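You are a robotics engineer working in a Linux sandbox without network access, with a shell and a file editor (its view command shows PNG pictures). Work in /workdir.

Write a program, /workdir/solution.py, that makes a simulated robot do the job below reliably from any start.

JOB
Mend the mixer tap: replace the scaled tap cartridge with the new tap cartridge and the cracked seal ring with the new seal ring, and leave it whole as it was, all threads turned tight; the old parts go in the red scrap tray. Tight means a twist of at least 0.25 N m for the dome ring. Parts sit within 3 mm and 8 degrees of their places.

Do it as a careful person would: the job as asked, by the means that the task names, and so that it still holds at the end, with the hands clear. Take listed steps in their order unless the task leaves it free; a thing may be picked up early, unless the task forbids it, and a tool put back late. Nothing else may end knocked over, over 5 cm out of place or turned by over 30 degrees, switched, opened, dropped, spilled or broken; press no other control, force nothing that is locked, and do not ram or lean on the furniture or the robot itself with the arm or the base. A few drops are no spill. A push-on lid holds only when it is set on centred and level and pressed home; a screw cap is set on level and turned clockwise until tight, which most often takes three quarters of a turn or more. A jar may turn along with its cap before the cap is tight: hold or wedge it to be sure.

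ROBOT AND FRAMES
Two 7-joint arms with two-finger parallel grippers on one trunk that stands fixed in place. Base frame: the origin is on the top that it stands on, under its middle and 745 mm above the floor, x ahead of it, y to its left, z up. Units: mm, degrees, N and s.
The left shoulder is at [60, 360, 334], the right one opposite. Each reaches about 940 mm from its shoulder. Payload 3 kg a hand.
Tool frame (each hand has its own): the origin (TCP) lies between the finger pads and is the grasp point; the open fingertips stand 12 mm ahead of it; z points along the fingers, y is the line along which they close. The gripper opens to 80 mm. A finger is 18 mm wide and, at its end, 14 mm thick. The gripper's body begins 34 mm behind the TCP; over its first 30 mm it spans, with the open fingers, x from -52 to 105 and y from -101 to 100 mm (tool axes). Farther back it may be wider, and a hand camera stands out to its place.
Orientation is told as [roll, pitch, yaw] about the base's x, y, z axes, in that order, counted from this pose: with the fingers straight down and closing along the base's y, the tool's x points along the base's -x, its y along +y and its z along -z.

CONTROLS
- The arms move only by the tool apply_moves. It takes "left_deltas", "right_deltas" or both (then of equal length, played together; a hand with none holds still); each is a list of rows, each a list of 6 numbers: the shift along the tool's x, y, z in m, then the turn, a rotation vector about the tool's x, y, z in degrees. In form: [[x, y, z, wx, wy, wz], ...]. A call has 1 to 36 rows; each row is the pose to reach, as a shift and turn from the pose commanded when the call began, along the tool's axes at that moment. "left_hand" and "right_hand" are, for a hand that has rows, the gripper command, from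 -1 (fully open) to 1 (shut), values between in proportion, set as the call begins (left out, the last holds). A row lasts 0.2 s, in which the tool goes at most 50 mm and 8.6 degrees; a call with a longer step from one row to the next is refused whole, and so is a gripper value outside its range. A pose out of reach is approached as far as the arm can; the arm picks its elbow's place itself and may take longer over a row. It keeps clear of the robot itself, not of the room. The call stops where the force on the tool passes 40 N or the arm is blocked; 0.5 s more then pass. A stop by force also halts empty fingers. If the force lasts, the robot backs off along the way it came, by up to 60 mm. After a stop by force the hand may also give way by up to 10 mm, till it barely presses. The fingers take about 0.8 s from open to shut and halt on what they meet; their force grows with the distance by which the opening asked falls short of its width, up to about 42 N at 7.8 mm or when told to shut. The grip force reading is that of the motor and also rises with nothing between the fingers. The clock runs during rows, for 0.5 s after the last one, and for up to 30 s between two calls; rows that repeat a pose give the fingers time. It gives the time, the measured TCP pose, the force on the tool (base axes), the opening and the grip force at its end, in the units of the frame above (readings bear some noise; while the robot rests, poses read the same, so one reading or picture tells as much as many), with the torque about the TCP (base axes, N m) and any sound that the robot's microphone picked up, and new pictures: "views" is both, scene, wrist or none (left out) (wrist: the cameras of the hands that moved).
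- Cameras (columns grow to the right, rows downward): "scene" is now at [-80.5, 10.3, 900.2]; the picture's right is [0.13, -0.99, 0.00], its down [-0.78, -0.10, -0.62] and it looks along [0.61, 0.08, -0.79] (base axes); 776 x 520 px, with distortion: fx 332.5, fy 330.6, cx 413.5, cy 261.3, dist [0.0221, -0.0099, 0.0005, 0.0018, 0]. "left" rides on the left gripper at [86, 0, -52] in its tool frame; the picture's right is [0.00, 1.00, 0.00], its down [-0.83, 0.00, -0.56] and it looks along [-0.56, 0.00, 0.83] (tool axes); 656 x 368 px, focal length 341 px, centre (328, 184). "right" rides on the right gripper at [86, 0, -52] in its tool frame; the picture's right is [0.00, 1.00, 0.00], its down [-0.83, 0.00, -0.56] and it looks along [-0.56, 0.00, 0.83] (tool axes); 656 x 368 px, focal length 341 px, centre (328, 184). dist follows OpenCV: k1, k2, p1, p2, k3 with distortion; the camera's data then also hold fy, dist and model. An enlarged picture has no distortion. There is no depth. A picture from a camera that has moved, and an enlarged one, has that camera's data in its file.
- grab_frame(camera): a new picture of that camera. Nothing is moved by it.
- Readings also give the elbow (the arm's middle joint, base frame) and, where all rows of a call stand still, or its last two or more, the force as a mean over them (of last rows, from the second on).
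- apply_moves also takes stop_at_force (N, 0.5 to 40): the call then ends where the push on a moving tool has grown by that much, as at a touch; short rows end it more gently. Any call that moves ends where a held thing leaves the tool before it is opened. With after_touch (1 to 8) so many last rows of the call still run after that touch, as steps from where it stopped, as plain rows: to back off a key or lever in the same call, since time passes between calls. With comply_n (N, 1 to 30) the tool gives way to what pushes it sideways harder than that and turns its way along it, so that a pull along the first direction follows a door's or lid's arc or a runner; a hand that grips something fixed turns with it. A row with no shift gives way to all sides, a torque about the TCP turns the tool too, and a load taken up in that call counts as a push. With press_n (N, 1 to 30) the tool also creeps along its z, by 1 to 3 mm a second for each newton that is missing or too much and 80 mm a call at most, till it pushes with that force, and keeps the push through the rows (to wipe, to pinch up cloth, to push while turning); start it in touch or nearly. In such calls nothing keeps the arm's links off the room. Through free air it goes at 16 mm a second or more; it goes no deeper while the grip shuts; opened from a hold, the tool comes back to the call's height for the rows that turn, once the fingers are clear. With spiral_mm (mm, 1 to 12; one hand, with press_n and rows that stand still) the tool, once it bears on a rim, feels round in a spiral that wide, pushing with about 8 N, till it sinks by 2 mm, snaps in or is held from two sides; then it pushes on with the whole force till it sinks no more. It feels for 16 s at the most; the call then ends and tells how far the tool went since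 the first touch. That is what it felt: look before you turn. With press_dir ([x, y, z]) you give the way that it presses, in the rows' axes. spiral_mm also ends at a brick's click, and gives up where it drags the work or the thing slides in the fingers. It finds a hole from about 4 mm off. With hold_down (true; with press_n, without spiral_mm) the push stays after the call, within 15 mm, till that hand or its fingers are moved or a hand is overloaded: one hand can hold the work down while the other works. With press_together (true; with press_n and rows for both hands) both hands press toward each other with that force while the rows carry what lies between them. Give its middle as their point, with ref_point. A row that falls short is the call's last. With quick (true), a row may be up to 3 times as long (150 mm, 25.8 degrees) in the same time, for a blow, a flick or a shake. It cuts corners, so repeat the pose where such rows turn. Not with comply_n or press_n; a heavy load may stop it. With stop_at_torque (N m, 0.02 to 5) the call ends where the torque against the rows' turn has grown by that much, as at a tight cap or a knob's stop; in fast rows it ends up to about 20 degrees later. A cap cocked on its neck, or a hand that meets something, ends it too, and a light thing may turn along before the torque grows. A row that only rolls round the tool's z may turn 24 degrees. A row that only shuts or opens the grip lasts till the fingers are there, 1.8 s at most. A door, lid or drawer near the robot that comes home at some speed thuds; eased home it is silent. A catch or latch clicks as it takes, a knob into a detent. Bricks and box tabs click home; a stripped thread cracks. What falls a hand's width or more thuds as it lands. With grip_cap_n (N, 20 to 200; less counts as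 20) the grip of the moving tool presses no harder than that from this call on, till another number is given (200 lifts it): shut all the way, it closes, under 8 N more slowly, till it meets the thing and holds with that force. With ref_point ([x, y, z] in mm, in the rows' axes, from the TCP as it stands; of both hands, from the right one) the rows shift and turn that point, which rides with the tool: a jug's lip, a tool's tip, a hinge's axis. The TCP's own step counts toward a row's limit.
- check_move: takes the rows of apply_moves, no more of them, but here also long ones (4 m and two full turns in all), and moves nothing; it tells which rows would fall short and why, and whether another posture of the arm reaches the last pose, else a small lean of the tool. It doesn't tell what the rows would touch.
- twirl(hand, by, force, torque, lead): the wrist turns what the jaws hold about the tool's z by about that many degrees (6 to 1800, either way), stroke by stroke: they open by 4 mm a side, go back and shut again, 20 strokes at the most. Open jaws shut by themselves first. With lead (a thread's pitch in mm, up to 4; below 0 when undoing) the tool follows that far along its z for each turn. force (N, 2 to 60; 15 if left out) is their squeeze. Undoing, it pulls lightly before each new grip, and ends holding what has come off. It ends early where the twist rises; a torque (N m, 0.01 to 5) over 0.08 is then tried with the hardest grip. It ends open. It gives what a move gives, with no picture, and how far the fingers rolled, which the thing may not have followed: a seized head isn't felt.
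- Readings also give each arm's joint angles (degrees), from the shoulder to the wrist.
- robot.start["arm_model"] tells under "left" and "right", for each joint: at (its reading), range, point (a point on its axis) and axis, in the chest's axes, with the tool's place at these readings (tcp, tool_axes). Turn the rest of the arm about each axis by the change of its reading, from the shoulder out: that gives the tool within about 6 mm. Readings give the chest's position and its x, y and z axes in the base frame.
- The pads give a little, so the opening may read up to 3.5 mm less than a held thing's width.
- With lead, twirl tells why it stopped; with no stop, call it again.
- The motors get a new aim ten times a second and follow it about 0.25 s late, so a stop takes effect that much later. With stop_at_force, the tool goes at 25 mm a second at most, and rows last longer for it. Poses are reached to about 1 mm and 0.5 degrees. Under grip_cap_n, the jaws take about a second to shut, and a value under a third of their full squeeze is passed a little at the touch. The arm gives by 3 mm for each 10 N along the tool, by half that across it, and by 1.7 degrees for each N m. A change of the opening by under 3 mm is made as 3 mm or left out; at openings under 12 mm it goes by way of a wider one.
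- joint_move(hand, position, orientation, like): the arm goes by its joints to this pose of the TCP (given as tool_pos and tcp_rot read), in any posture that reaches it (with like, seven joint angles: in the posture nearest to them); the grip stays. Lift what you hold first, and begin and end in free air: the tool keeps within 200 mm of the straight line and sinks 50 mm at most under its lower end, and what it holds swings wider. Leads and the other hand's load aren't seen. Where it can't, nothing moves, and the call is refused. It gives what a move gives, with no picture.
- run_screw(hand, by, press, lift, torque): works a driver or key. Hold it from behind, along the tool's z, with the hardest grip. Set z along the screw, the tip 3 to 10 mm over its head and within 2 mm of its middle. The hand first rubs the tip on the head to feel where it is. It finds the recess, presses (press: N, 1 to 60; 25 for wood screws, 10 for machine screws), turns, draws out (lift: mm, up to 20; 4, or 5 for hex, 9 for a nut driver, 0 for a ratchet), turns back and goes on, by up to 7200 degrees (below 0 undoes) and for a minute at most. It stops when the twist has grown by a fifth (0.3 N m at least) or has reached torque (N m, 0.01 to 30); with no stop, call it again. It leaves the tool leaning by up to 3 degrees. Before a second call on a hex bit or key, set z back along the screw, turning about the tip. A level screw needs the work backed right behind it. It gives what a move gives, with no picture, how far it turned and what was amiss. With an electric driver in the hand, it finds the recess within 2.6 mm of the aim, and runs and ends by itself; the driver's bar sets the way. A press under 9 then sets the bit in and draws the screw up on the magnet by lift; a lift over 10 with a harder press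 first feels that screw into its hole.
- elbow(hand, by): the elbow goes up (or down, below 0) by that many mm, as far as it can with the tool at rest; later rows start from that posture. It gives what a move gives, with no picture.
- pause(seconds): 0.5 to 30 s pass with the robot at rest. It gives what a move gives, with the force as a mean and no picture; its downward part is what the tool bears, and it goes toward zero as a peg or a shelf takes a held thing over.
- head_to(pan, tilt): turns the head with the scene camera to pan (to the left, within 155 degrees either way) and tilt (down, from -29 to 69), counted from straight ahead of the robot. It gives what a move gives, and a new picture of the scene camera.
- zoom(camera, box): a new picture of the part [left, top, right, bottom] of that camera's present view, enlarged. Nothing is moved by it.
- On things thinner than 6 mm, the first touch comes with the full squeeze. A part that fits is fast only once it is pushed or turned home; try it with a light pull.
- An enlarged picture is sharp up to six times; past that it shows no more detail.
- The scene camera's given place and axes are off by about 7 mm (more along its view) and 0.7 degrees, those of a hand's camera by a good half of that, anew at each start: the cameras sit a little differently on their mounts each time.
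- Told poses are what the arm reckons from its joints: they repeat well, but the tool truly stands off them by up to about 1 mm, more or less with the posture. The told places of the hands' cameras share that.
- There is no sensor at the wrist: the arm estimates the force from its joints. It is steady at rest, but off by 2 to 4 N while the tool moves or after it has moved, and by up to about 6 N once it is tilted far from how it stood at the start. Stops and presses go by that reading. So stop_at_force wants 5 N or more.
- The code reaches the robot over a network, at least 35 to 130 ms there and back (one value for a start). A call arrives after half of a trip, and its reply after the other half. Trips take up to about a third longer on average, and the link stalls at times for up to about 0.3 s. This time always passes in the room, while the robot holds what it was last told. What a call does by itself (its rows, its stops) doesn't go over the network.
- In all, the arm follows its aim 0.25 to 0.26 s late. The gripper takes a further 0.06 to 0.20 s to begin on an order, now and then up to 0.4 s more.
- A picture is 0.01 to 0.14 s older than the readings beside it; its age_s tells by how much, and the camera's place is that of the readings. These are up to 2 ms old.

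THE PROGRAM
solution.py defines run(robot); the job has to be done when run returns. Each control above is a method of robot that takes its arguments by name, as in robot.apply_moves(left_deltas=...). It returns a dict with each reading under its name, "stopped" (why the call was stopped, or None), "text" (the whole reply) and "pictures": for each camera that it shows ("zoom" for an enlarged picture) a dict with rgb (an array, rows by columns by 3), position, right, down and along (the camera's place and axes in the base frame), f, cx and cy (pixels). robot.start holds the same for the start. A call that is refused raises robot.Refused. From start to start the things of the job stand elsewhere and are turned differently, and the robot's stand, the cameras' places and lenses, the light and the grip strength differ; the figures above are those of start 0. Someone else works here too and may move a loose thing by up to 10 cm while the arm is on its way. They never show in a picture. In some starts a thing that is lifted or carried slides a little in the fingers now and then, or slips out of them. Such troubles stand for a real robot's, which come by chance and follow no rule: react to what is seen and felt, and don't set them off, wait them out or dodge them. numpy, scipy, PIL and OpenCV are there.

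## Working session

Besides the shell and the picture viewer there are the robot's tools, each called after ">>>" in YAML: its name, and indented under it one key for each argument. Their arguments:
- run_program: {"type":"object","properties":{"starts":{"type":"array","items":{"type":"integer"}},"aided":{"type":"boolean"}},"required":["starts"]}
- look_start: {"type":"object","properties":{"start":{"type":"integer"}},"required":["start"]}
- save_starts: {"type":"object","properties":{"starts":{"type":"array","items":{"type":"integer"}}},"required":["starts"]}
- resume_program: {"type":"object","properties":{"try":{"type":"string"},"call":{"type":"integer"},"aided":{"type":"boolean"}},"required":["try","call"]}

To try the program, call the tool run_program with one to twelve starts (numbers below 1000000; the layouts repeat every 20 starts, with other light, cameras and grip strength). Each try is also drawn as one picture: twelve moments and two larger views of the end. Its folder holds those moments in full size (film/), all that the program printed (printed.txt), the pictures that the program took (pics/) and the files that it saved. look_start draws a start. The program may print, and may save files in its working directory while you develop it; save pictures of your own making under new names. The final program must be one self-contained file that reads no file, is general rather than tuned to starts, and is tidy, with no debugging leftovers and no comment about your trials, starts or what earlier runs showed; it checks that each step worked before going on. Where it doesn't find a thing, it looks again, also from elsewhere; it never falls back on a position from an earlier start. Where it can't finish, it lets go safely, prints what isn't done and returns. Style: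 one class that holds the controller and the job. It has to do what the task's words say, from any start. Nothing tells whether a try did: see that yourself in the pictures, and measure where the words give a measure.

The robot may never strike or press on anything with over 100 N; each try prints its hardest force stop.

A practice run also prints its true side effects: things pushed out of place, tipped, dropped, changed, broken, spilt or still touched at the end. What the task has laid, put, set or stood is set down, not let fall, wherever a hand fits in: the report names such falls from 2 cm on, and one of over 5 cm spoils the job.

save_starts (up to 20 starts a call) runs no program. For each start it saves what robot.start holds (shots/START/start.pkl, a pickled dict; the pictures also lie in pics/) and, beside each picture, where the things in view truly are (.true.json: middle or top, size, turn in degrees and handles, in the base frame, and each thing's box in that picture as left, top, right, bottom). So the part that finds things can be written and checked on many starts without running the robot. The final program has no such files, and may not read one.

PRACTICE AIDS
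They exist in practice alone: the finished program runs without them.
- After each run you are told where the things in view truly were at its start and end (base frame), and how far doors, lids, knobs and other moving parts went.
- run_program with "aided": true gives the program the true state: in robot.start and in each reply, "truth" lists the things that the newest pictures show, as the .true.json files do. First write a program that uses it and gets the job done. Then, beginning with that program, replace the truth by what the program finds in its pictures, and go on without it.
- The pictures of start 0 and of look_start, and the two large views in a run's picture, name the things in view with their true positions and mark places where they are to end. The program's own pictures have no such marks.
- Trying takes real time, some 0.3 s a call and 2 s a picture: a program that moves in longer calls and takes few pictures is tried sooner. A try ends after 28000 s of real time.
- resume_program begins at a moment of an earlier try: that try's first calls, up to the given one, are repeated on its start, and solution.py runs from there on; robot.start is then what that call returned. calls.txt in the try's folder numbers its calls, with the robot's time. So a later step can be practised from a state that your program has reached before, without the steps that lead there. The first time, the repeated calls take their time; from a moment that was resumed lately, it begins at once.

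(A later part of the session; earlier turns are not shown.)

```bash
cd /workdir; ls; wc -l src/*.py dev/wrap.py; cat mk.sh; cat src/a_geometry.py
```

```text
dev
m_scene.png
mk.sh
pics
runs
shots
solution.py
src
start0
v.png
v2.png
  133 src/a_geometry.py
  183 src/b_vision.py
  117 src/c_shapes.py
  625 src/d_job.py
   66 dev/wrap.py
 1124 total
#!/bin/bash
cd /workdir
if [ "$1" = final ]; then cat src/*.py > solution.py; else cat src/*.py dev/wrap.py "$@" > solution.py; fi
python3 -c "
import ast;ast.parse(open('solution.py').read())
exec(open('solution.py').read().replace(\"open('dev.txt', 'w')\",'None'))"
from functools import lru_cache
from types import SimpleNamespace

import cv2
import numpy as np
from scipy.ndimage import map_coordinates
from scipy.spatial import ConvexHull
from scipy.spatial.transform import Rotation

UP = np.array([0.0, 0.0, 1.0])


# ---------------------------------------------------------------- frames

def turn(axis, degrees):
    return Rotation.from_euler(axis, degrees, degrees=True).as_matrix()


def frame(position=(0, 0, 0), yaw=0.0, lean=np.eye(3)):
    """A 4 x 4 pose: leant first, then turned about the vertical."""
    pose = np.eye(4)
    pose[:3, :3], pose[:3, 3] = turn("z", yaw) @ lean, position
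    return pose


def moved(pose, points):
    return np.asarray(points, float) @ pose[:3, :3].T + pose[:3, 3]


def nudged(pose, step):
    """The pose shifted by step[:3] and turned about its origin by the rotation vector step[3:]."""
    out = pose.copy()
    out[:3, :3] = Rotation.from_rotvec(step[3:], degrees=True).as_matrix() @ pose[:3, :3]
    out[:3, 3] += step[:3]
    return out


def bearing(vector):
    return float(np.degrees(np.arctan2(vector[1], vector[0])))


def wrapped(degrees):
    return (degrees + 180.0) % 360.0 - 180.0


def at_height(point, z):
    return np.array([point[0], point[1], z], float)


def raised(pose, rise):
    return frame(rise * UP) @ pose


def tilt(pose):
    """The angle between a pose's z and the vertical."""
    return float(np.degrees(np.arccos(np.clip(pose[2, 2], -1, 1))))


def apart(a, b):
    """The level distance between two points."""
    return float(np.hypot(a[0] - b[0], a[1] - b[1]))


# ---------------------------------------------------------------- shapes

def solid(corners, tone=None, spacing=2.5):
    """A convex solid: its faces, and points along its edges with the two faces that meet there.

    Its tone is the mix of red, green and blue in which it outshines what lies around it.
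    A solid without a tone is not looked for; it only hides things and stands in the way.
    """
    corners = np.asarray(corners, float)
    hull = ConvexHull(corners)
    normals, rows = hull.equations[:, :3], []
    for face, (ends, others) in enumerate(zip(hull.simplices, hull.neighbors)):
        for k, other in enumerate(others):
            if other > face and normals[face] @ normals[other] < 0.99999:
                start, span = corners[ends[k - 1]], corners[ends[k - 2]] - corners[ends[k - 1]]
                length = np.linalg.norm(span)
                count = max(1, round(length / spacing))
                rows += [[start + span * (i + 0.5) / count, span / length, normals[face], normals[other]]
                         for i in range(count)]
    points, tangents, first, second = np.array(rows).transpose(1, 0, 2)
    return SimpleNamespace(planes=np.unique(hull.equations.round(6), axis=0), corners=corners, tone=tone,
                           points=points, tangents=tangents, first=first, second=second)


def box(xs, ys, zs, tone=None, spacing=2.5):
    return solid([(x, y, z) for x in xs for y in ys for z in zs], tone, spacing)


def lathe(profile, tone=None, centre=(0, 0), sides=40):
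    """A round solid from (radius, height) pairs."""
    angles = np.arange(sides) * 2 * np.pi / sides
    return solid([(centre[0] + r * np.cos(a), centre[1] + r * np.sin(a), z)
                  for r, z in profile for a in angles], tone)


def slab(half_x, half_y, radius, z):
    """The corners of a level rectangle with rounded corners."""
    return [(sx * (half_x - radius + radius * np.cos(a)), sy * (half_y - radius + radius * np.sin(a)), z)
            for sx in (-1, 1) for sy in (-1, 1) for a in np.linspace(0, np.pi / 2, 5)]


def bar(half_width, thickness, root, tip, tone):
    """A bar along y; root and tip give y and the height of its top."""
    return solid([(x, y, z - depth) for x in (-half_width, half_width) for y, z in (root, tip)
                  for depth in (0, thickness)], tone)


def corners_of(solids):
    return np.concatenate([shape.corners for shape in solids])


def middle_of(solids):
    """The middle of a thing's main solid."""
    return solids[0].corners.mean(0)


def placed(solids, pose):
    """The solids as they stand in the room: points on their edges, their faces and their bounds."""
    for shape in solids:
        points = moved(pose, np.vstack([shape.points, shape.corners]))
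        yield SimpleNamespace(points=points, planes=shape.planes @ np.linalg.inv(pose),
                              low=points.min(0), high=points.max(0))


def gap(one, other):
    """How far two placed solids are apart at least; below zero where they overlap."""
    bounds = max((one.low - other.high).max(), (other.low - one.high).max())
    if bounds > 40:
        return bounds
    return min((a.points @ b.planes[:, :3].T + b.planes[:, 3]).max(1).min() for a, b in ((one, other), (other, one)))
```

```bash
cd /workdir; cat src/b_vision.py src/c_shapes.py
```

```text
# ---------------------------------------------------------------- seeing

def project(view, points):
    local = (points - view.pose[:3, 3]) @ view.pose[:3, :3]
    return view.centre + view.f * local[..., :2] / np.maximum(local[..., 2:], 1.0)


def make_view(picture, mount=None):
    """A picture with its camera's pose, put right by the camera's measured mounting error."""
    told = np.eye(4)
    told[:3] = np.column_stack([picture[key] for key in ("right", "down", "along", "position")])
    rgb = picture["rgb"].astype(np.float32)
    return SimpleNamespace(rgb=cv2.GaussianBlur(rgb / rgb.mean(), (0, 0), 0.8), told=told,
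                           pose=told if mount is None else told @ mount, f=picture["f"],
                           centre=np.array([picture["cx"], picture["cy"]]) - 0.5, screens=[], maps={})


def hidden(points, eye, solids, pose):
    """Tells which of the points these solids hide from the eye."""
    back = np.linalg.inv(pose)
    points, eye = moved(back, points), moved(back, eye)
    result = np.zeros(len(points), bool)
    for shape in solids:
        near = points @ shape.planes[:, :3].T + shape.planes[:, 3] + 0.3
        far = shape.planes[:, :3] @ eye + shape.planes[:, 3] + 0.3
        share = near / np.where(near == far, 1e-9, near - far)
        enters = np.where(near > 0, np.where(far > 0, 2.0, share), 0.0).max(axis=1)
        leaves = np.where((near <= 0) & (far > 0), share, 1.0).min(axis=1)
        result |= enters < leaves
    return result


def outline(solids, pose, view, clip=True):
    """The edges that the view should show: points in the thing's frame, outward normals, tones."""
    eye = moved(np.linalg.inv(pose), view.pose[:3, 3])
    found = []
    for shape in solids:
        if shape.tone is None:
            continue
        rays = eye - shape.points
        first, second = (shape.first * rays).sum(1) > 0, (shape.second * rays).sum(1) > 0
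        keep = first != second
        if not any(shape.tone):
            keep |= first & second & ((shape.first * shape.second).sum(1) < 0.6)
        outward = np.cross(shape.tangents, rays)
        outward *= np.where((outward * (shape.first + shape.second)).sum(1) < 0, -1, 1)[:, None]
        found.append(np.stack([shape.points, shape.tangents, outward / np.linalg.norm(outward, axis=1)[:, None],
                               np.broadcast_to(shape.tone, rays.shape)], 1)[keep])
    points, tangents, outward, tones = np.concatenate(found).transpose(1, 0, 2)
    world = moved(pose, points)
    pixels = project(view, world)
    along = project(view, moved(pose, points + 0.1 * tangents)) - pixels
    normals = along[:, ::-1] * [1, -1] / (np.linalg.norm(along, axis=1)[:, None] + 1e-9)
    normals *= np.sign(((project(view, moved(pose, points + 0.1 * outward)) - pixels) * normals).sum(1))[:, None]
    keep = ((pixels > 2) & (pixels < np.array(view.rgb.shape[1::-1]) - 3)).all(1) | (not clip)
    for screen, place in [(solids, pose)] + view.screens:
        keep[keep] = ~hidden(world[keep], view.pose[:3, 3], screen, place)
    return points[keep], normals[keep], tones[keep]


def edge_offsets(view, pixels, normals, tones, reach):
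    """How far along each normal the picture's edge lies, and how clear that edge is (0 to 1)."""
    steps = np.arange(-reach - 1, reach + 1.01, 0.5)
    spots = pixels[:, None] + steps[:, None] * normals[:, None]
    colours = np.stack([map_coordinates(view.rgb[..., c], [spots[..., 1], spots[..., 0]], order=1, mode="nearest")
                        for c in range(3)], -1)
    fall = colours[:, :-2] - colours[:, 2:]
    strength = np.where(tones.any(1)[:, None], (fall * tones[:, None]).sum(-1), 0.4 * np.linalg.norm(fall, axis=-1))
    before, here, after = strength[:, :-2], strength[:, 1:-1], strength[:, 2:]
    clear = np.where((here >= before) & (here > after) & (here > 0), here ** 2 / (here ** 2 + 0.025 ** 2), 0)
    best = (clear * np.sqrt(np.abs(here)) * np.exp(-(steps[2:-2] / reach) ** 2)).argmax(1)
    pick = np.arange(len(pixels)), best
    bend = np.minimum(before[pick] - 2 * here[pick] + after[pick], -1e-9)
    return steps[2:-2][best] + np.clip(0.25 * (before[pick] - after[pick]) / bend, -0.25, 0.25), clear[pick]


def fit(solids, pose, views, slack, reaches=(8, 5, 3, 2, 2), mount_slack=None):
    """Draws a thing's pose onto its edges in the views.

    slack tells how far each of the six pose values is likely to be off. With mount_slack,
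    the mounting error that the views' camera has in all of them is fitted too.
    """
    slack = np.r_[slack, np.zeros(6) if mount_slack is None else mount_slack]
    free, values, start = np.flatnonzero(slack), np.zeros(12), [view.pose for view in views]

    def seen(values, outlines):
        placed = nudged(pose, values[:6])
        for view, camera in zip(views, start):
            view.pose = camera @ nudged(np.eye(4), values[6:])
        return [project(view, moved(placed, lines[0])) for view, lines in zip(views, outlines)]

    for reach in reaches:
        outlines = [outline(solids, nudged(pose, values[:6]), view) for view in views]
        normals = np.concatenate([lines[1] for lines in outlines])
        if len(normals) < 12:
            return pose
        pixels = seen(values, outlines)
        offsets, clear = np.concatenate([edge_offsets(view, spots, *lines[1:], reach) for view, spots, lines
                                         in zip(views, pixels, outlines) if len(spots)], axis=1)
        pull = np.column_stack([((np.concatenate(seen(values + 0.01 * np.eye(12)[k], outlines))
                                  - np.concatenate(pixels)) * normals).sum(1) / 0.01 for k in free])
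        step, stiffness = np.zeros(len(free)), 4.0 / slack[free] ** 2
        for spread in np.geomspace(reach, 0.2 * reach, 6):
            weights = clear / (1 + ((offsets - pull @ step) / spread) ** 2) ** 2
            step = np.linalg.solve(pull.T * weights @ pull + np.diag(stiffness),
                                   pull.T * weights @ offsets - stiffness * values[free])
        values[free] += step
        seen(values, outlines)
    return nudged(pose, values[:6])


def edges_found(solids, pose, views):
    """For each point of the expected outlines: how clearly (0 to 1) an edge lies right there."""
    found = [np.zeros(0)]
    for view in views:
        points, normals, tones = outline(solids, pose, view)
        if len(points):
            offsets, clear = edge_offsets(view, project(view, moved(pose, points)), normals, tones, 2)
            found.append(clear * (np.abs(offsets) < 1.0))
    return np.concatenate(found)


def likeness(solids, pose, views):
    """The share of the expected outlines that the views show."""
    found = edges_found(solids, pose, views)
    return found.sum() / (len(found) + 10)


def edge_map(view, tone):
    """For 16 directions and each pixel: how clear an edge of this tone lies close by."""
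    if tone not in view.maps:
        slopes = [cv2.Sobel(view.rgb, -1, dx, 1 - dx) / -8 for dx in (1, 0)]
        layers = []
        for angle in np.arange(16) * np.pi / 8:
            fall, skew = (slopes[0] * np.float32(np.cos(a)) + slopes[1] * np.float32(np.sin(a))
                          for a in (angle, angle + np.pi / 2))
            fall, skew = (x @ np.float32(tone) if any(tone) else 0.4 * np.linalg.norm(x, axis=-1) for x in (fall, skew))
            strength = np.maximum(fall - np.abs(skew), 0) ** 2
            layers.append(np.pad(cv2.dilate(strength / (strength + 0.025 ** 2), np.ones((5, 5))), 1))
        view.maps[tone] = np.array(layers, np.float16)
    return view.maps[tone]


def on_level(view, pixels, z):
    """Where the rays through these pixels meet the level z."""
    rays = np.dstack([(pixels - view.centre) / view.f, np.ones(pixels.shape[:2])]) @ view.pose[:3, :3].T
    return view.pose[:3, 3] + rays * (z - view.pose[2, 3]) / np.minimum(rays[..., 2:], -1e-3)


def search(solids, rests, view, allowed, count=6):
    """Slides a thing over the picture in each of its resting poses; gives the likeliest poses.

    allowed tells, for an array of places of the thing's middle, which of them to try.
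    """
    height, width = view.rgb.shape[:2]
    grid = np.dstack(np.meshgrid(np.arange(2, width, 4.0), np.arange(2, height, 4.0)))
    tiles = [np.s_[row:row + 32, column:column + 32]
             for row in range(0, len(grid), 32) for column in range(0, len(grid[0]), 32)]
    bare = SimpleNamespace(**{**vars(view), "screens": []})
    found = []
    for rest in rests:
        middle = moved(rest, middle_of(solids))
        places = on_level(view, grid, middle[2])
        tried = allowed(places)
        for tile in tiles:
            shifts = places[tile][tried[tile]] - middle
            if not len(shifts):
                continue
            points, normals, tones = outline(solids, frame(shifts.mean(0)) @ rest, bare, clip=False)
            some = np.linspace(0, len(points) - 1, 70).astype(int)
            pixels = project(view, moved(rest, points[some])[:, None] + shifts).round().astype(int) + 1
            columns, rows = pixels[..., 0].clip(0, width + 1), pixels[..., 1].clip(0, height + 1)
            layers = np.round(np.arctan2(normals[some, 1], normals[some, 0]) * 8 / np.pi).astype(int) % 16
            scores = np.mean([edge_map(view, tuple(tone))[layer, row, column] for tone, layer, row, column
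                              in zip(tones[some], layers, rows, columns)], axis=0, dtype=np.float32)
            found += [(scores[k], frame(shifts[k]) @ rest) for k in np.argsort(-scores)[:count]]
    best = []
    for _, pose in sorted(found, key=lambda pair: -pair[0]):
        if len(best) < count and all(np.abs(pose - other)[:3].max(0) @ [40, 0, 40, 1] > 14 for other in best):
            best.append(pose)
    return best


# ---------------------------------------------------------------- the things of the job
# Each is given in its own frame. The tap and its board share one: the origin lies on the table
# under the tap's axis, x runs along the board and the spout points along -y.

ANY, SHINY, WHITE, DARK = (0, 0, 0), (0.3, 0.3, 0.3), (0.5, 0.2, -0.1), (-0.1, -0.7, 0.6)
RED, GREEN, BLUE = (0.6, -0.4, -0.2), (-0.6, 0.7, -0.3), (-0.5, -0.2, 0.6)
SAGE, WOOD, BRASS, NOT_GREEN = (-0.9, 0.6, 0.1), (0.5, 0.1, -0.6), (0.4, 0.3, -0.7), (0.6, -0.7, 0.3)
BOARD_TOP, TRAY_FLOOR = 12.0, 4.0

BOARD = [box((-259.8, 259.8), (-139.8, 110), (11.9, 12), SAGE, 6)] + [
    box(np.multiply(xs, sx), np.multiply(ys, sy), (18.1, 18.6), WOOD, 2) for sx in (-1, 1) for sy in (-1, 1)
    for xs, ys in (((55.6, 62.7), (27.5, 52.7)), ((37.5, 56.5), (45.6, 52.7)))]
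BOARD_BULK = [box((-260, 260), (-140, 110), (0, BOARD_TOP), None, 10), lathe([(16.3, 12), (16.3, 20)], centre=(205, 50))] + [
    box((37.5 * sx, 62.7 * sx), (27.5 * sy, 52.7 * sy), (12, 18)) for sx in (-1, 1) for sy in (-1, 1)]
TABLE = [box((-900, 900), (-900, 900), (-20, 0), None, 500)]
TAP = [box((-54.9, 54.9), (-44.9, 44.9), (12, 26.9), DARK), lathe([(27.15, 32), (27.15, 32.5)], SHINY),
       lathe([(23.5, 26.9), (23.5, 85)]), lathe([(21, 85), (21, 96)], BRASS),
       bar(11, 13.5, (-20, 67), (-93.4, 73), ANY), lathe([(9, 48), (9, 62)], centre=(0, -84), sides=12)]
LEVER = [lathe([(22.8, 0), (22.8, 14), (19.95, 22.2)], ANY), bar(8.3, 6, (-19, 20.7), (-85, 30.7), ANY),
         lathe([(2.15, 24.2), (2.15, 24.7)], RED, (-4.04, -4.07), 16),
         lathe([(2.15, 24.2), (2.15, 24.7)], BLUE, (4.04, -4.07), 16)]
DOME = [lathe([(23.5, 0), (24.5, 1.5), (24.5, 12), (23.5, 16), (21, 20.5), (17, 23.3), (14, 24)], ANY),
        lathe([(13, 24), (13, 24.1)], ANY), lathe([(21.3, -0.1), (21.3, 0)], ANY)]
TRAY = [solid(slab(70.1, 50.1, 11.9, 24) + slab(70.1, 50.1, 11.9, 21) + slab(66.9, 48.5, 11.9, 0), RED, 4)]
TRAY_BULK = [box((-70, 70), (-50, 50), (0, TRAY_FLOOR))] + [
    box(xs, ys, (0, 24)) for sign in (-1, 1)
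    for xs, ys in (((-70, 70), (45 * sign, 50 * sign)), ((65 * sign, 70 * sign), (-50, 50)))]
LEAFLET = [solid([(x, y + back, z) for x in (-210, 210) for y, z in ((-94, 2), (53, 265)) for back in (0, 2)], ANY, 8)]
LEAFLET_BULK = [solid([(x, y, z) for x in (-210, 210) for y, z in ((-96, 0), (53, 265), (96, 265), (96, 0))], None, 8)]


def cartridge_shape(body, neck, stem):
    return [lathe([(17.2, 0), (17.2, 32.2)], body), lathe([(12.05, 32.2), (12.05, 49), (11.05, 50)], neck),
            box((-3.95, 3.95), (-3.95, 3.95), (50, 67.6), stem, 1.5),
            box((-2.45, 2.45), (-20.15, -17), (23.1, 31.9), neck, 1)]


def seal_shape(ring, hole):
    return [lathe([(18, 0), (18.8, 0.8), (18.8, 5.4), (18, 6.2)], ring), lathe([(12.5, 6.2), (12.5, 6.25)], hole)]


def resting(solids, lean, yaws):
    """The poses in which a thing may rest on the level 0, leant like this."""
    lowest = (solids[0].corners @ lean.T)[:, 2].min()
    return [frame(-lowest * UP, yaw, lean) for yaw in yaws]


def make_thing(name, looks, bulk=None, leans=(), **facts):
    """leans pairs each lean about x in which the thing may rest with the yaws that are worth trying."""
    rests = [pose for lean, yaws in leans for pose in resting(looks, turn("x", lean), yaws)]
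    return SimpleNamespace(name=name, looks=looks, bulk=bulk or looks, rests=rests, pose=None, **facts)


def grips(heights, width, headings, pitch=0):
    """Ways to hold a thing across its axis, the best first: the tool's pose in its frame, the width there."""
    return [SimpleNamespace(pose=tool_pose(0, 0, height, heading, 0, pitch), width=width, cost=150.0 * rank)
            for rank, height in enumerate(heights) for heading in headings]


# ---------------------------------------------------------------- the arms

DOWN = np.diag([-1.0, 1.0, -1.0])
SHOULDERS = {"left": np.array([60.0, 360.0, 334.0]), "right": np.array([60.0, -360.0, 334.0])}
UPPER_ARM, FOREARM, WRIST_OFFSET, WRIST_BACK = 327.0, 393.0, 88.0, 207.0
PALM = [box((-32, 32), (-102, 102), (-100, -34), None, 8), box((-54, 0), (-18, 18), (-100, -34), None, 8),
        box((30, 108), (-25, 25), (-80, -34), None, 8), lathe([(60, -270), (60, -100)], sides=8)]
SLEEVE = [lathe([(70, -60), (70, FOREARM)], sides=8)]


@lru_cache(maxsize=None)
def finger_shape(opening):
    return [box((-10, 10), (side * opening / 2, side * (opening / 2 + thickness)), zs, None, 4)
            for side in (-1, 1) for thickness, zs in ((15, (-10, 12)), (27, (-34, -10)))]


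def tool_pose(x, y, z, heading, roll=0.0, pitch=0.0):
    """Heading 0 has the fingers closing along y and the camera toward -x; pitch raises the camera."""
    return frame((x, y, z), heading, Rotation.from_rotvec([roll, pitch, 0], degrees=True).as_matrix() @ DOWN)


def middle_heading(hand, point):
    """The heading that has the wrist in the middle of its range."""
    return bearing(point - SHOULDERS[hand]) + (45 if hand == "right" else -45)


def posture(hand, pose):
    """The six values of tool_pose, with the heading counted as the wrist has to turn."""
    attitude, middle = pose[:3, :3] @ DOWN, middle_heading(hand, pose[:3, 3])
    heading = middle + wrapped(2 * bearing(Rotation.from_matrix(attitude).as_quat()[:1:-1]) - middle)
    lean = Rotation.from_matrix(turn("z", -heading) @ attitude).as_rotvec(degrees=True)
    return np.r_[pose[:3, 3], heading, lean[:2]]


def between(hand, start, goal, step):
    """Tool poses from start to goal, no further apart than step and than the wrist may turn in a row."""
    here, there = posture(hand, start), posture(hand, goal)
    count = int(max(np.linalg.norm((there - here)[:3]) / step, np.linalg.norm((there - here)[3:]) / 7.5)) + 1
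    return [tool_pose(*values) for values in np.linspace(here, there, count + 1)[1:]]


def row_to(start, goal):
    step = np.linalg.inv(start) @ goal
    return np.r_[step[:3, 3] / 1000, Rotation.from_matrix(step[:3, :3]).as_rotvec(degrees=True)].tolist()


def forearm_pose(hand, tool):
    """Where the forearm lies, from the wrist along its z to the elbow, with the elbow up."""
    wrist = moved(tool, -WRIST_BACK * UP)
    toward = SHOULDERS[hand] + 250 * UP - wrist
    toward -= tool[:3, 2] * (toward @ tool[:3, 2])
    wrist += WRIST_OFFSET * toward / np.linalg.norm(toward)
    line = SHOULDERS[hand] - wrist
    span = np.linalg.norm(line)
    bend = np.arccos(np.clip((FOREARM ** 2 + span ** 2 - UPPER_ARM ** 2) / (2 * FOREARM * span), -1, 1))
    return frame(wrist, bearing(line), turn("y", np.degrees(np.arccos(line[2] / span) - bend)))
```

```bash
cd /workdir; sed -n 1,420p src/d_job.py
```

```text
# ---------------------------------------------------------------- the job

class TapMender:
    """Drives the arms and does the job. The right hand works; the left fetches what is out of its reach."""

    def __init__(self, robot):
        self.robot, self.reading = robot, dict(robot.start)
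        self.hand, self.mounts = "left", {}
        self.held, self.in_hand, self.held_width = None, None, 0.0
        all_round, square = range(0, 360, 15), (90, 0, 180, 270)
        cartridge_leans = [(0, (0, 30, 60)), (-90, all_round)]
        self.table = make_thing("table", TABLE)
        self.table.pose = np.eye(4)
        self.board = make_thing("board", BOARD + TAP, BOARD_BULK, [(0, range(0, 360, 4))])
        self.tap = make_thing("tap", TAP)
        self.tray = make_thing("scrap tray", TRAY, TRAY_BULK, [(0, range(0, 180, 8))])
        self.leaflet = make_thing("leaflet", LEAFLET, LEAFLET_BULK, [(0, range(0, 360, 4))])
        self.lever = make_thing("lever", LEVER, LEVER[:2], [(0, range(0, 360, 10))], seat=115.0,
                                grips=grips([14.5], 44.6, (90, 270, 60, 120, 240, 300)), side_grips=[])
        self.dome = make_thing("dome ring", DOME, DOME[:1], [(0, [0]), (180, [0])], seat=86.0,
                               grips=grips([14.5], 49.0, all_round), side_grips=[(12, 49.0, 68)])
        self.old_cartridge = make_thing("old cartridge", cartridge_shape(ANY, ANY, ANY), None, cartridge_leans,
                                        seat=64.0, grips=grips([63.5], 8.0, square), side_grips=[(16, 34.4, 90)])
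        self.cartridge = make_thing("new cartridge", cartridge_shape(BLUE, WHITE, BRASS), None, cartridge_leans,
                                    seat=64.0, grips=grips([63.5], 8.0, square),
                                    side_grips=[(46, 24.1, 70), (16, 34.4, 90)])
        self.old_seal = make_thing("old seal ring", seal_shape(ANY, ANY), None, [(0, [0])], seat=96.2,
                                   grips=grips([6.5, 10.5, 13.5], 37.0, all_round), side_grips=[(3, 37.0, 90)])
        self.seal = make_thing("new seal ring", seal_shape(GREEN, NOT_GREEN), None, [(0, [0])], seat=96.2,
                               grips=grips([10.5, 13.5], 37.0, all_round), side_grips=[(3, 37.0, 68)])
        self.things = [self.table, self.board, self.tap, self.tray, self.leaflet, self.lever, self.dome,
                       self.old_cartridge, self.cartridge, self.old_seal, self.seal]

    # ------------------------------------------------------------ driving the hand in use

    @staticmethod
    def require(condition, trouble):
        if not condition:
            raise RuntimeError(trouble)

    def read(self, name):
        return np.array(self.reading[f"{self.hand}_{name}"], float)

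    def tool(self):
        attitude = Rotation.from_euler("xyz", self.read("tcp_rot"), degrees=True).as_matrix()
        return frame(self.read("tool_pos"), 0, attitude @ DOWN)

    def play(self, rows, **options):
        """Plays rows and keeps track of what the hand holds; tells whether the call was stopped."""
        self.reading = {**self.reading, "heard": None,
                        **self.robot.apply_moves(**{f"{self.hand}_deltas": rows}, **options)}
        stopped, thing = self.reading["stopped"] or "", self.held
        if thing:
            thing.pose = self.tool() @ self.in_hand
            if "left the tool" in stopped or self.read("grip_width") < self.held_width - 4:
                self.held = None
                raise RuntimeError(f"the {thing.name} slipped out of the fingers")
        return bool(stopped)

    def move(self, goals, step=40.0, **options):
        """Leads the tool through these poses; tells whether it was stopped on the way."""
        start = self.tool()
        path = [pose for here, there in zip([start] + goals, goals) for pose in between(self.hand, here, there, step)]
        for first in range(0, len(path), 22):
            if self.play([row_to(start, pose) for pose in path[first:first + 22]], **options):
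                return True
            start = path[min(first + 22, len(path)) - 1]
        return False

    def feel(self, goal, step=5.0, force=12):
        """Goes toward a pose until the tool meets something; gives the height by which it stays above it."""
        self.move([goal], step, stop_at_force=force)
        return self.tool()[2, 3] - goal[2, 3]

    def settle(self, goal):
        """Takes out what the arm lacks of a pose in free air."""
        for _ in range(3):
            lack = np.abs(row_to(self.tool(), goal))
            if lack[:3].max() < 0.00022 and lack[3:].max() < 0.3:
                break
            self.move([goal], 5)

    def roll(self, degrees, rise=0.0, step=20.0, **options):
        """Turns the upright tool anticlockwise about its axis; tells whether it was stopped."""
        shares = np.linspace(0, 1, int(np.ceil(abs(degrees) / step)) + 1)[1:]
        return self.play([[0, 0, -rise * share / 1000, 0, 0, -degrees * share] for share in shares], **options)

    def set_opening(self, opening):
        self.play([[0.0] * 6], **{f"{self.hand}_hand": float(np.clip(1 - opening / 40, -1, 1))})

    def relax(self):
        """Gives way until the tool no longer presses on anything."""
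        for _ in range(4):
            force = self.read("wrist_force")
            if np.linalg.norm(force) < 5:
                break
            self.move([frame(force / [7, 7, 3.3]) @ self.tool()], 3)

    def let_go(self, room=12.0):
        self.relax()
        self.held = None
        self.set_opening(max(self.read("grip_width"), self.held_width) + room)

    # ------------------------------------------------------------ keeping clear

    def obstacles(self, without=None):
        return [shape for thing in self.things if thing.pose is not None and thing is not without
                for shape in placed(thing.bulk, thing.pose)]

    def arm_parts(self, tool, opening):
        return [*placed(finger_shape(round(opening)) + PALM, tool), *placed(SLEEVE, forearm_pose(self.hand, tool))]

    def load_parts(self, tool):
        return list(placed(self.held.bulk, tool @ self.in_hand)) if self.held else []

    def is_clear(self, tools, obstacles):
        opening = float(self.read("grip_width"))
        return all(gap(part, shape) > 10 for tool in tools
                   for part in self.arm_parts(tool, opening) + self.load_parts(tool) for shape in obstacles)

    def travel(self, goal):
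        """Goes up, across and down to a pose, no higher than it takes to pass everything."""
        start, obstacles = self.tool(), self.obstacles(self.held)
        for height in range(100, 420, 10):
            over = [raised(pose, max(0, height - pose[2, 3])) for pose in (start, goal)]
            if self.is_clear(over + between(self.hand, *over, 15), obstacles):
                corners = [pose for pose, last in zip(over + [goal], [start] + over) if not np.allclose(pose, last)]
                self.require(not self.move(corners, 25 if self.held else 40), "the arm was stopped on its way")
                self.require(np.linalg.norm(self.tool()[:3, 3] - goal[:3, 3]) < 8, "the arm fell short")
                return
        raise RuntimeError("there is no clear way for the hand")

    def in_range(self, tool):
        values = posture(self.hand, tool)
        return (abs(values[3] - middle_heading(self.hand, values[:3])) < 150
                and 340 < apart(values, SHOULDERS[self.hand]) < 802)

    def choose(self, options, thing, level, room):
        """The best of (cost, tool pose, opening, tag) options at which the hand and its load fit in.

        What rises above the level and is nearer than room adds to the cost.
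        """
        obstacles, best, least = self.obstacles(thing), None, np.inf
        standing = np.array([shape.high[2] > level + 2 for shape in obstacles])
        for cost, tool, opening, tag in sorted(options, key=lambda option: option[0]):
            if cost >= least or not self.in_range(tool):
                continue
            for rise in (0, 25, 60):
                arm, load = self.arm_parts(raised(tool, rise), opening), self.load_parts(raised(tool, rise))
                gaps = np.array([min(gap(part, shape) for part in (arm + load if high else arm))
                                 for shape, high in zip(obstacles, standing)])
                cost += np.sum(np.maximum(room - gaps[standing], 0) ** 2) if gaps.min() > 1 else np.inf
                if cost >= least:
                    break
            if cost < least and (tilt(tool) > 165 or self.reaches(tool)):
                best, least = (tool, tag), cost
        self.require(best, f"there is no room for the hand at the {thing.name}")
        return best

    def reaches(self, goal):
        path = between(self.hand, self.tool(), goal, 100)
        rows = [row_to(self.tool(), pose) for pose in path[::-3][::-1]]
        return "fall short" not in self.robot.check_move(**{f"{self.hand}_deltas": rows})["text"]

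    def park(self):
        self.travel(tool_pose(560, 520 * np.sign(SHOULDERS[self.hand][1]), 400, 0))

    def use(self, hand):
        """Hands the work to this arm, with the other one out of the way."""
        if hand != self.hand:
            self.park()
            self.hand = hand
        if hand not in self.mounts:
            self.calibrate()

    # ------------------------------------------------------------ looking

    def look(self):
        view = make_view(self.robot.grab_frame(camera=self.hand)["pictures"][self.hand], self.mounts.get(self.hand))
        view.fingers = [(finger_shape(round(float(self.read("grip_width")))), self.tool())]
        return view

    def look_round(self, point, headings):
        """Views from over a point, or as much higher as it takes, at headings from the wrist's middle."""
        middle, views = middle_heading(self.hand, point), []
        if not self.held and self.read("grip_width") < 60:
            self.require(not self.move([raised(self.tool(), max(0, 190 - self.tool()[2, 3]))]), "the hand is caught")
            self.set_opening(80)
        for heading in sorted(middle + np.array(headings), key=lambda h: abs(h - posture(self.hand, self.tool())[3])):
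            goal, obstacles = tool_pose(*point, heading), self.obstacles(self.held)
            while not self.is_clear([goal], obstacles):
                goal = raised(goal, 10)
            self.travel(goal)
            views.append(self.look())
        return views

    def screen(self, views, thing):
        """Tells the views what may hide the thing."""
        others = [(other.bulk, other.pose) for other in self.things[2:] if other is not thing and other.pose is not None]
        for view in views:
            view.screens = view.fingers + others

    def ground(self, point):
        """The height of the flat top on which something would come to lie at this point."""
        return max(shape.high[2] for thing in (self.table, self.board, self.tap, self.tray) if thing.pose is not None
                   for shape in placed(thing.bulk[:2] if thing is self.board else thing.bulk[:1], thing.pose)
                   if (shape.planes @ np.r_[point[:2], shape.high[2] - 1.5, 1]).max() < 0)

    def seeds(self, thing, view, centre, radius):
        """Poses in which the view may show the thing, each slid along its ray onto the ground there."""
        rests = [raised(pose, BOARD_TOP) for pose in thing.rests]
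        for pose in search(thing.looks, rests, view, lambda p: np.linalg.norm(p[..., :2] - centre[:2], axis=-1) < radius):
            middle = moved(pose, middle_of(thing.looks))
            ray = middle - view.pose[:3, 3]
            yield frame(ray / ray[2] * (self.ground(middle) - BOARD_TOP)) @ pose

    def spot(self, thing, views, centre, radius):
        """The pose of a thing in these views, or None where they don't show it."""
        def best(poses, slack, reaches):
            fits = [fit(thing.looks, pose, views, slack, reaches) for pose in poses]
            return max(((likeness(thing.looks, pose, views), pose) for pose in fits), key=lambda pair: pair[0],
                       default=(0.0, None))

        self.screen(views, thing)
        expected = [] if thing.pose is None else [thing.pose]
        score, pose = best(expected, [3, 3, 3, 2, 2, 4], (8, 5, 3, 2, 2))
        if score < 0.5:
            seeds = [seed for view in views for seed in self.seeds(thing, view, centre, radius)]
            if apart(centre, self.tap.pose[:3, 3]) < 40 and hasattr(thing, "seat"):
                seeds += [self.seat(thing, rise) for rise in (0, 5, 10, 16, 24, 32)]
            score, pose = best(expected + seeds, [5, 5, 4, 3, 3, 8], (12, 8, 5, 3, 2, 2))
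        if pose is not None and thing is self.cartridge:
            turns = [fit(thing.looks, pose @ frame(yaw=yaw), views, [1, 1, 1, 1, 1, 8], (6, 3, 2))
                     for yaw in range(0, 360, 15)]
            pose = max(turns, key=lambda turned: np.sum(edges_found(thing.looks, turned, views) - 0.4))
        if pose is not None and tilt(pose) < 5:
            score, pose = best([frame(pose[:3, 3], bearing(pose[:3, 0]))], [2, 2, 2, 0, 0, 3], (4, 3, 2, 2))
        return pose if score > 0.35 else None

    def refit_tap(self, views):
        self.screen(views, self.tap)
        pose = fit(TAP, self.tap.pose, views, [2, 2, 0, 0, 0, 1], (6, 4, 3, 2, 2))
        if likeness(TAP, pose, views) < 0.35:
            self.mounts.pop(self.hand)
            raise RuntimeError("the tap is not where it was")
        self.tap.pose = pose

    def inspect(self, thing):
        """Looks at a thing from close by and from several sides; tells whether it is there."""
        for _ in range(3):
            middle = moved(thing.pose, middle_of(thing.looks))
            at_tap = apart(middle, self.tap.pose[:3, 3]) < 30
            self.use("right" if apart(middle, SHOULDERS["right"]) < 798 else "left")
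            height = max(100, moved(thing.pose, corners_of(thing.looks))[:, 2].max() + 55, 170 * (thing is self.tray))
            headings = (-100, 0, 100) if thing is self.cartridge and not at_tap else (-30, 60)
            views = self.look_round(at_height(self.tap.pose[:3, 3] if at_tap else middle, height), headings)
            if at_tap:
                self.refit_tap(views)
            if thing is self.tap:
                return True
            thing.pose = self.spot(thing, views, middle, 160)
            if thing.pose is None:
                return False
            if np.linalg.norm(moved(thing.pose, middle_of(thing.looks)) - middle) < 25:
                return True
        return False

    def locate(self, thing):
        """Finds a thing, from higher up and from elsewhere if it isn't where it was."""
        for along in (0, 140, -120, None):
            if thing.pose is not None and self.inspect(thing):
                return
            self.require(along is not None, f"the {thing.name} is not to be seen")
            self.use("right")
            lookout = moved(self.tap.pose, (along, 0, 300))
            thing.pose = self.spot(thing, self.look_round(lookout, (-135, -45, 45, 135)), lookout, 450)

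    def find_board(self):
        """Finds the board roughly with the head's camera; gives the view that showed it."""
        height, width = self.robot.start["pictures"]["scene"]["rgb"].shape[:2]
        solids = [BOARD[0], TAP[0]]
        for pan in (None, 0, 35, -35):
            if pan is not None:
                self.robot.head_to(pan=pan, tilt=52)
            view = make_view(self.robot.zoom(camera="scene", box=[0, 0, width, height])["pictures"]["zoom"])
            seeds = search(solids, self.board.rests, view, lambda p: (np.abs(p[..., :2] - [500, 0]) < 400).all(-1))
            fits = [fit(solids, raised(pose, -pose[2, 3]), [view], [10, 10, 0, 0, 0, 4], (5, 3, 2)) for pose in seeds]
            scores = [likeness(solids, pose, [view]) for pose in fits]
            if max(scores, default=0) > 0.22:
                self.board.pose = self.tap.pose = fits[int(np.argmax(scores))]
                return view
        raise RuntimeError("the tap's board is not to be seen")

    def calibrate(self):
        """Measures the tap's place together with the mounting error of the hand's camera; gives the views."""
        views = []
        for height, reaches in ((300, (32, 24, 16, 10, 6, 4, 3)), (200, (12, 8, 5, 3, 2, 2))):
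            views += self.look_round(moved(self.tap.pose, height * UP), (-135, -45, 45, 135))
            self.screen(views, self.tap)
            for view in views:
                view.pose = view.told @ np.linalg.inv(views[0].told) @ views[0].pose
                view.screens.append(([lathe([(25, 60), (25, 140)], sides=12)], self.tap.pose))
            pose = fit(self.board.looks, self.tap.pose, views, [10, 10, 0, 0, 0, 3], reaches, [4, 4, 5, 0.5, 0.5, 0.5])
            self.require(likeness(self.board.looks, pose, views) > 0.3, "the hand's camera doesn't show the tap")
            self.board.pose = self.tap.pose = pose
        self.mounts[self.hand] = np.linalg.inv(views[0].told) @ views[0].pose
        return views

    # ------------------------------------------------------------ handling the parts

    def seat(self, thing, rise=0.0):
        return self.tap.pose @ frame((thing.seat + rise) * UP)

    def on_tap(self, thing):
        return apart(thing.pose[:3, 3], self.tap.pose[:3, 3]) < 20 and thing.pose[2, 3] > 55

    def is_seated(self, thing, rise=1.5):
        off = np.linalg.inv(self.seat(thing)) @ thing.pose
        askew = thing in (self.lever, self.cartridge) and abs(bearing(off[:3, 0])) > 6
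        return np.hypot(*off[:2, 3]) < 2.2 and -2 < off[2, 3] < rise and tilt(off) < 5 and not askew

    def grip_options(self, thing):
        ways = thing.grips
        if tilt(thing.pose) > 40:
            above = bearing(thing.pose[2, :2])
            ways = [SimpleNamespace(pose=tool_pose(0, 0, height, above, 0, pitch) @ frame(yaw=flip), width=width,
                                    cost=2000.0 * rank)
                    for rank, (height, width, pitch) in enumerate(thing.side_grips) for flip in (0, 180)[:pitch // 45]]
        for way in ways:
            tool = thing.pose @ way.pose
            cost = way.cost + abs(posture(self.hand, tool)[3] - middle_heading(self.hand, tool[:3, 3]) - 45) / 10
            if thing in (self.lever, self.cartridge) and tilt(thing.pose) <= 40:
                at_seat = self.seat(thing) @ way.pose
                cost += 50 * (1 + way.pose[1, 0]) + 5000 * (self.hand == "right" and not self.in_range(at_seat))
            yield cost, tool, way.width + 14, way

    def grip(self, thing, width):
        """Shuts the fingers on a thing, a rubber ring only lightly, and checks that they hold it."""
        self.set_opening(35.4 if thing in (self.seal, self.old_seal) else 0)
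        self.held_width = float(self.read("grip_width"))
        self.require(abs(self.held_width - width) < 3, f"the fingers missed the {thing.name}")

    def take(self, thing, heading=None):
        """Brings the fingers round a thing that was just seen and shuts them."""
        corners = moved(thing.pose, corners_of(thing.looks))
        options = list(self.grip_options(thing))
        if heading is not None:
            options = [(abs(posture(self.hand, option[1])[3] - heading), *option[1:]) for option in options]
        tool, way = self.choose(options, thing, corners[:, 2].min(), 15)
        self.set_opening(way.width + 14)
        self.travel(raised(tool, corners[:, 2].max() + 30 - tool[2, 3]))
        view = self.look()
        self.screen([view], thing)
        pose = fit(thing.looks, thing.pose, [view], [0.5, 0.5, 0, 0, 0, 0.5], (4, 3, 2))
        self.require(likeness(thing.looks, pose, [view]) > 0.3, f"the {thing.name} has moved")
        thing.pose = pose
        tool = pose @ way.pose
        self.require(self.feel(raised(tool, 3)) < 2.5, f"the fingers met something at the {thing.name}")
        self.settle(raised(tool, 2))
        if self.feel(tool, 1) > 0.8:
            self.relax()
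        self.grip(thing, way.width)

    def pick_up(self, thing):
        if thing is self.dome and self.on_tap(thing) and thing.pose[2, 3] < self.seat(thing)[2, 3] + 6:
            self.unscrew()
        else:
            self.take(thing)
        self.in_hand = np.linalg.inv(self.tool()) @ thing.pose
        self.in_hand[1, 3] = 0.0
        start = self.tool()
        stuck = self.move([raised(start, 14)], 2) or self.tool()[2, 3] < start[2, 3] + 10
        self.require(not stuck and self.read("wrist_force")[2] > -8, f"the {thing.name} doesn't come off")
        self.held = thing
        self.play([[0.0] * 6])

    def check_grip(self):
        """Looks how the held thing sits in the fingers."""
        thing, view, back = self.held, self.look(), np.linalg.inv(self.tool())
        view.pose, view.screens = back @ view.pose, [(view.fingers[0][0], np.eye(4))]
        pose = fit(thing.looks, self.in_hand, [view], [2, 0.2, 2, 0.5, 3, 1], (12, 8, 5, 3, 2, 2))
        self.grip_seen = pose, likeness(thing.looks, pose, [view])

    def put_down(self, places, room, yaws=range(0, 360, 15)):
        """Sets the held thing down at the best of these (cost, point) places, upright if the grip allows."""
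        thing = self.held
        lean = posture(self.hand, np.linalg.inv(self.in_hand))[4:]
        steep = np.linalg.norm(lean)
        lean *= 0 if steep > 80 else 1 - 12 / steep if steep > 40 else 1
        options = []
        for heading in yaws:
            tool = tool_pose(0, 0, 0, heading, *lean)
            lowest = moved(tool @ self.in_hand, thing.looks[0].corners)[:, 2].min()
            foot = at_height(moved(tool @ self.in_hand, middle_of(thing.looks)), lowest)
            for cost, point in places:
                goal = frame(point - foot) @ tool
                wanted = bearing(point - SHOULDERS[self.hand]) + 180 if 40 < steep <= 80 else self.heading_now()
                options.append((cost + abs(wrapped(heading - wanted)) / 5, goal, self.held_width + 12, None))
        level = max(point[2] for _, point in places)
        tool, _ = self.choose(options, thing, level, room)
        self.travel(raised(tool, 25))
        self.require(self.feel(raised(tool, 3)) < 6, f"the {thing.name} met something on its way down")
        self.feel(raised(tool, 0 if thing in (self.seal, self.old_seal) else -1.5), 1, 8)
        self.let_go()
        thing.pose = self.rest_pose(thing)

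    def heading_now(self):
        return posture(self.hand, self.tool())[3]

    def rest_pose(self, thing):
        """The pose that a thing takes once it is let go."""
        if tilt(thing.pose) > 40:
            return thing.pose
        return frame(thing.pose[:3, 3], bearing(thing.pose[:3, 0]))

    def put_aside(self):
        """Sets the held thing down on a free part of the board, in the right arm's reach."""
        here = self.held.pose[:3, 3]
```

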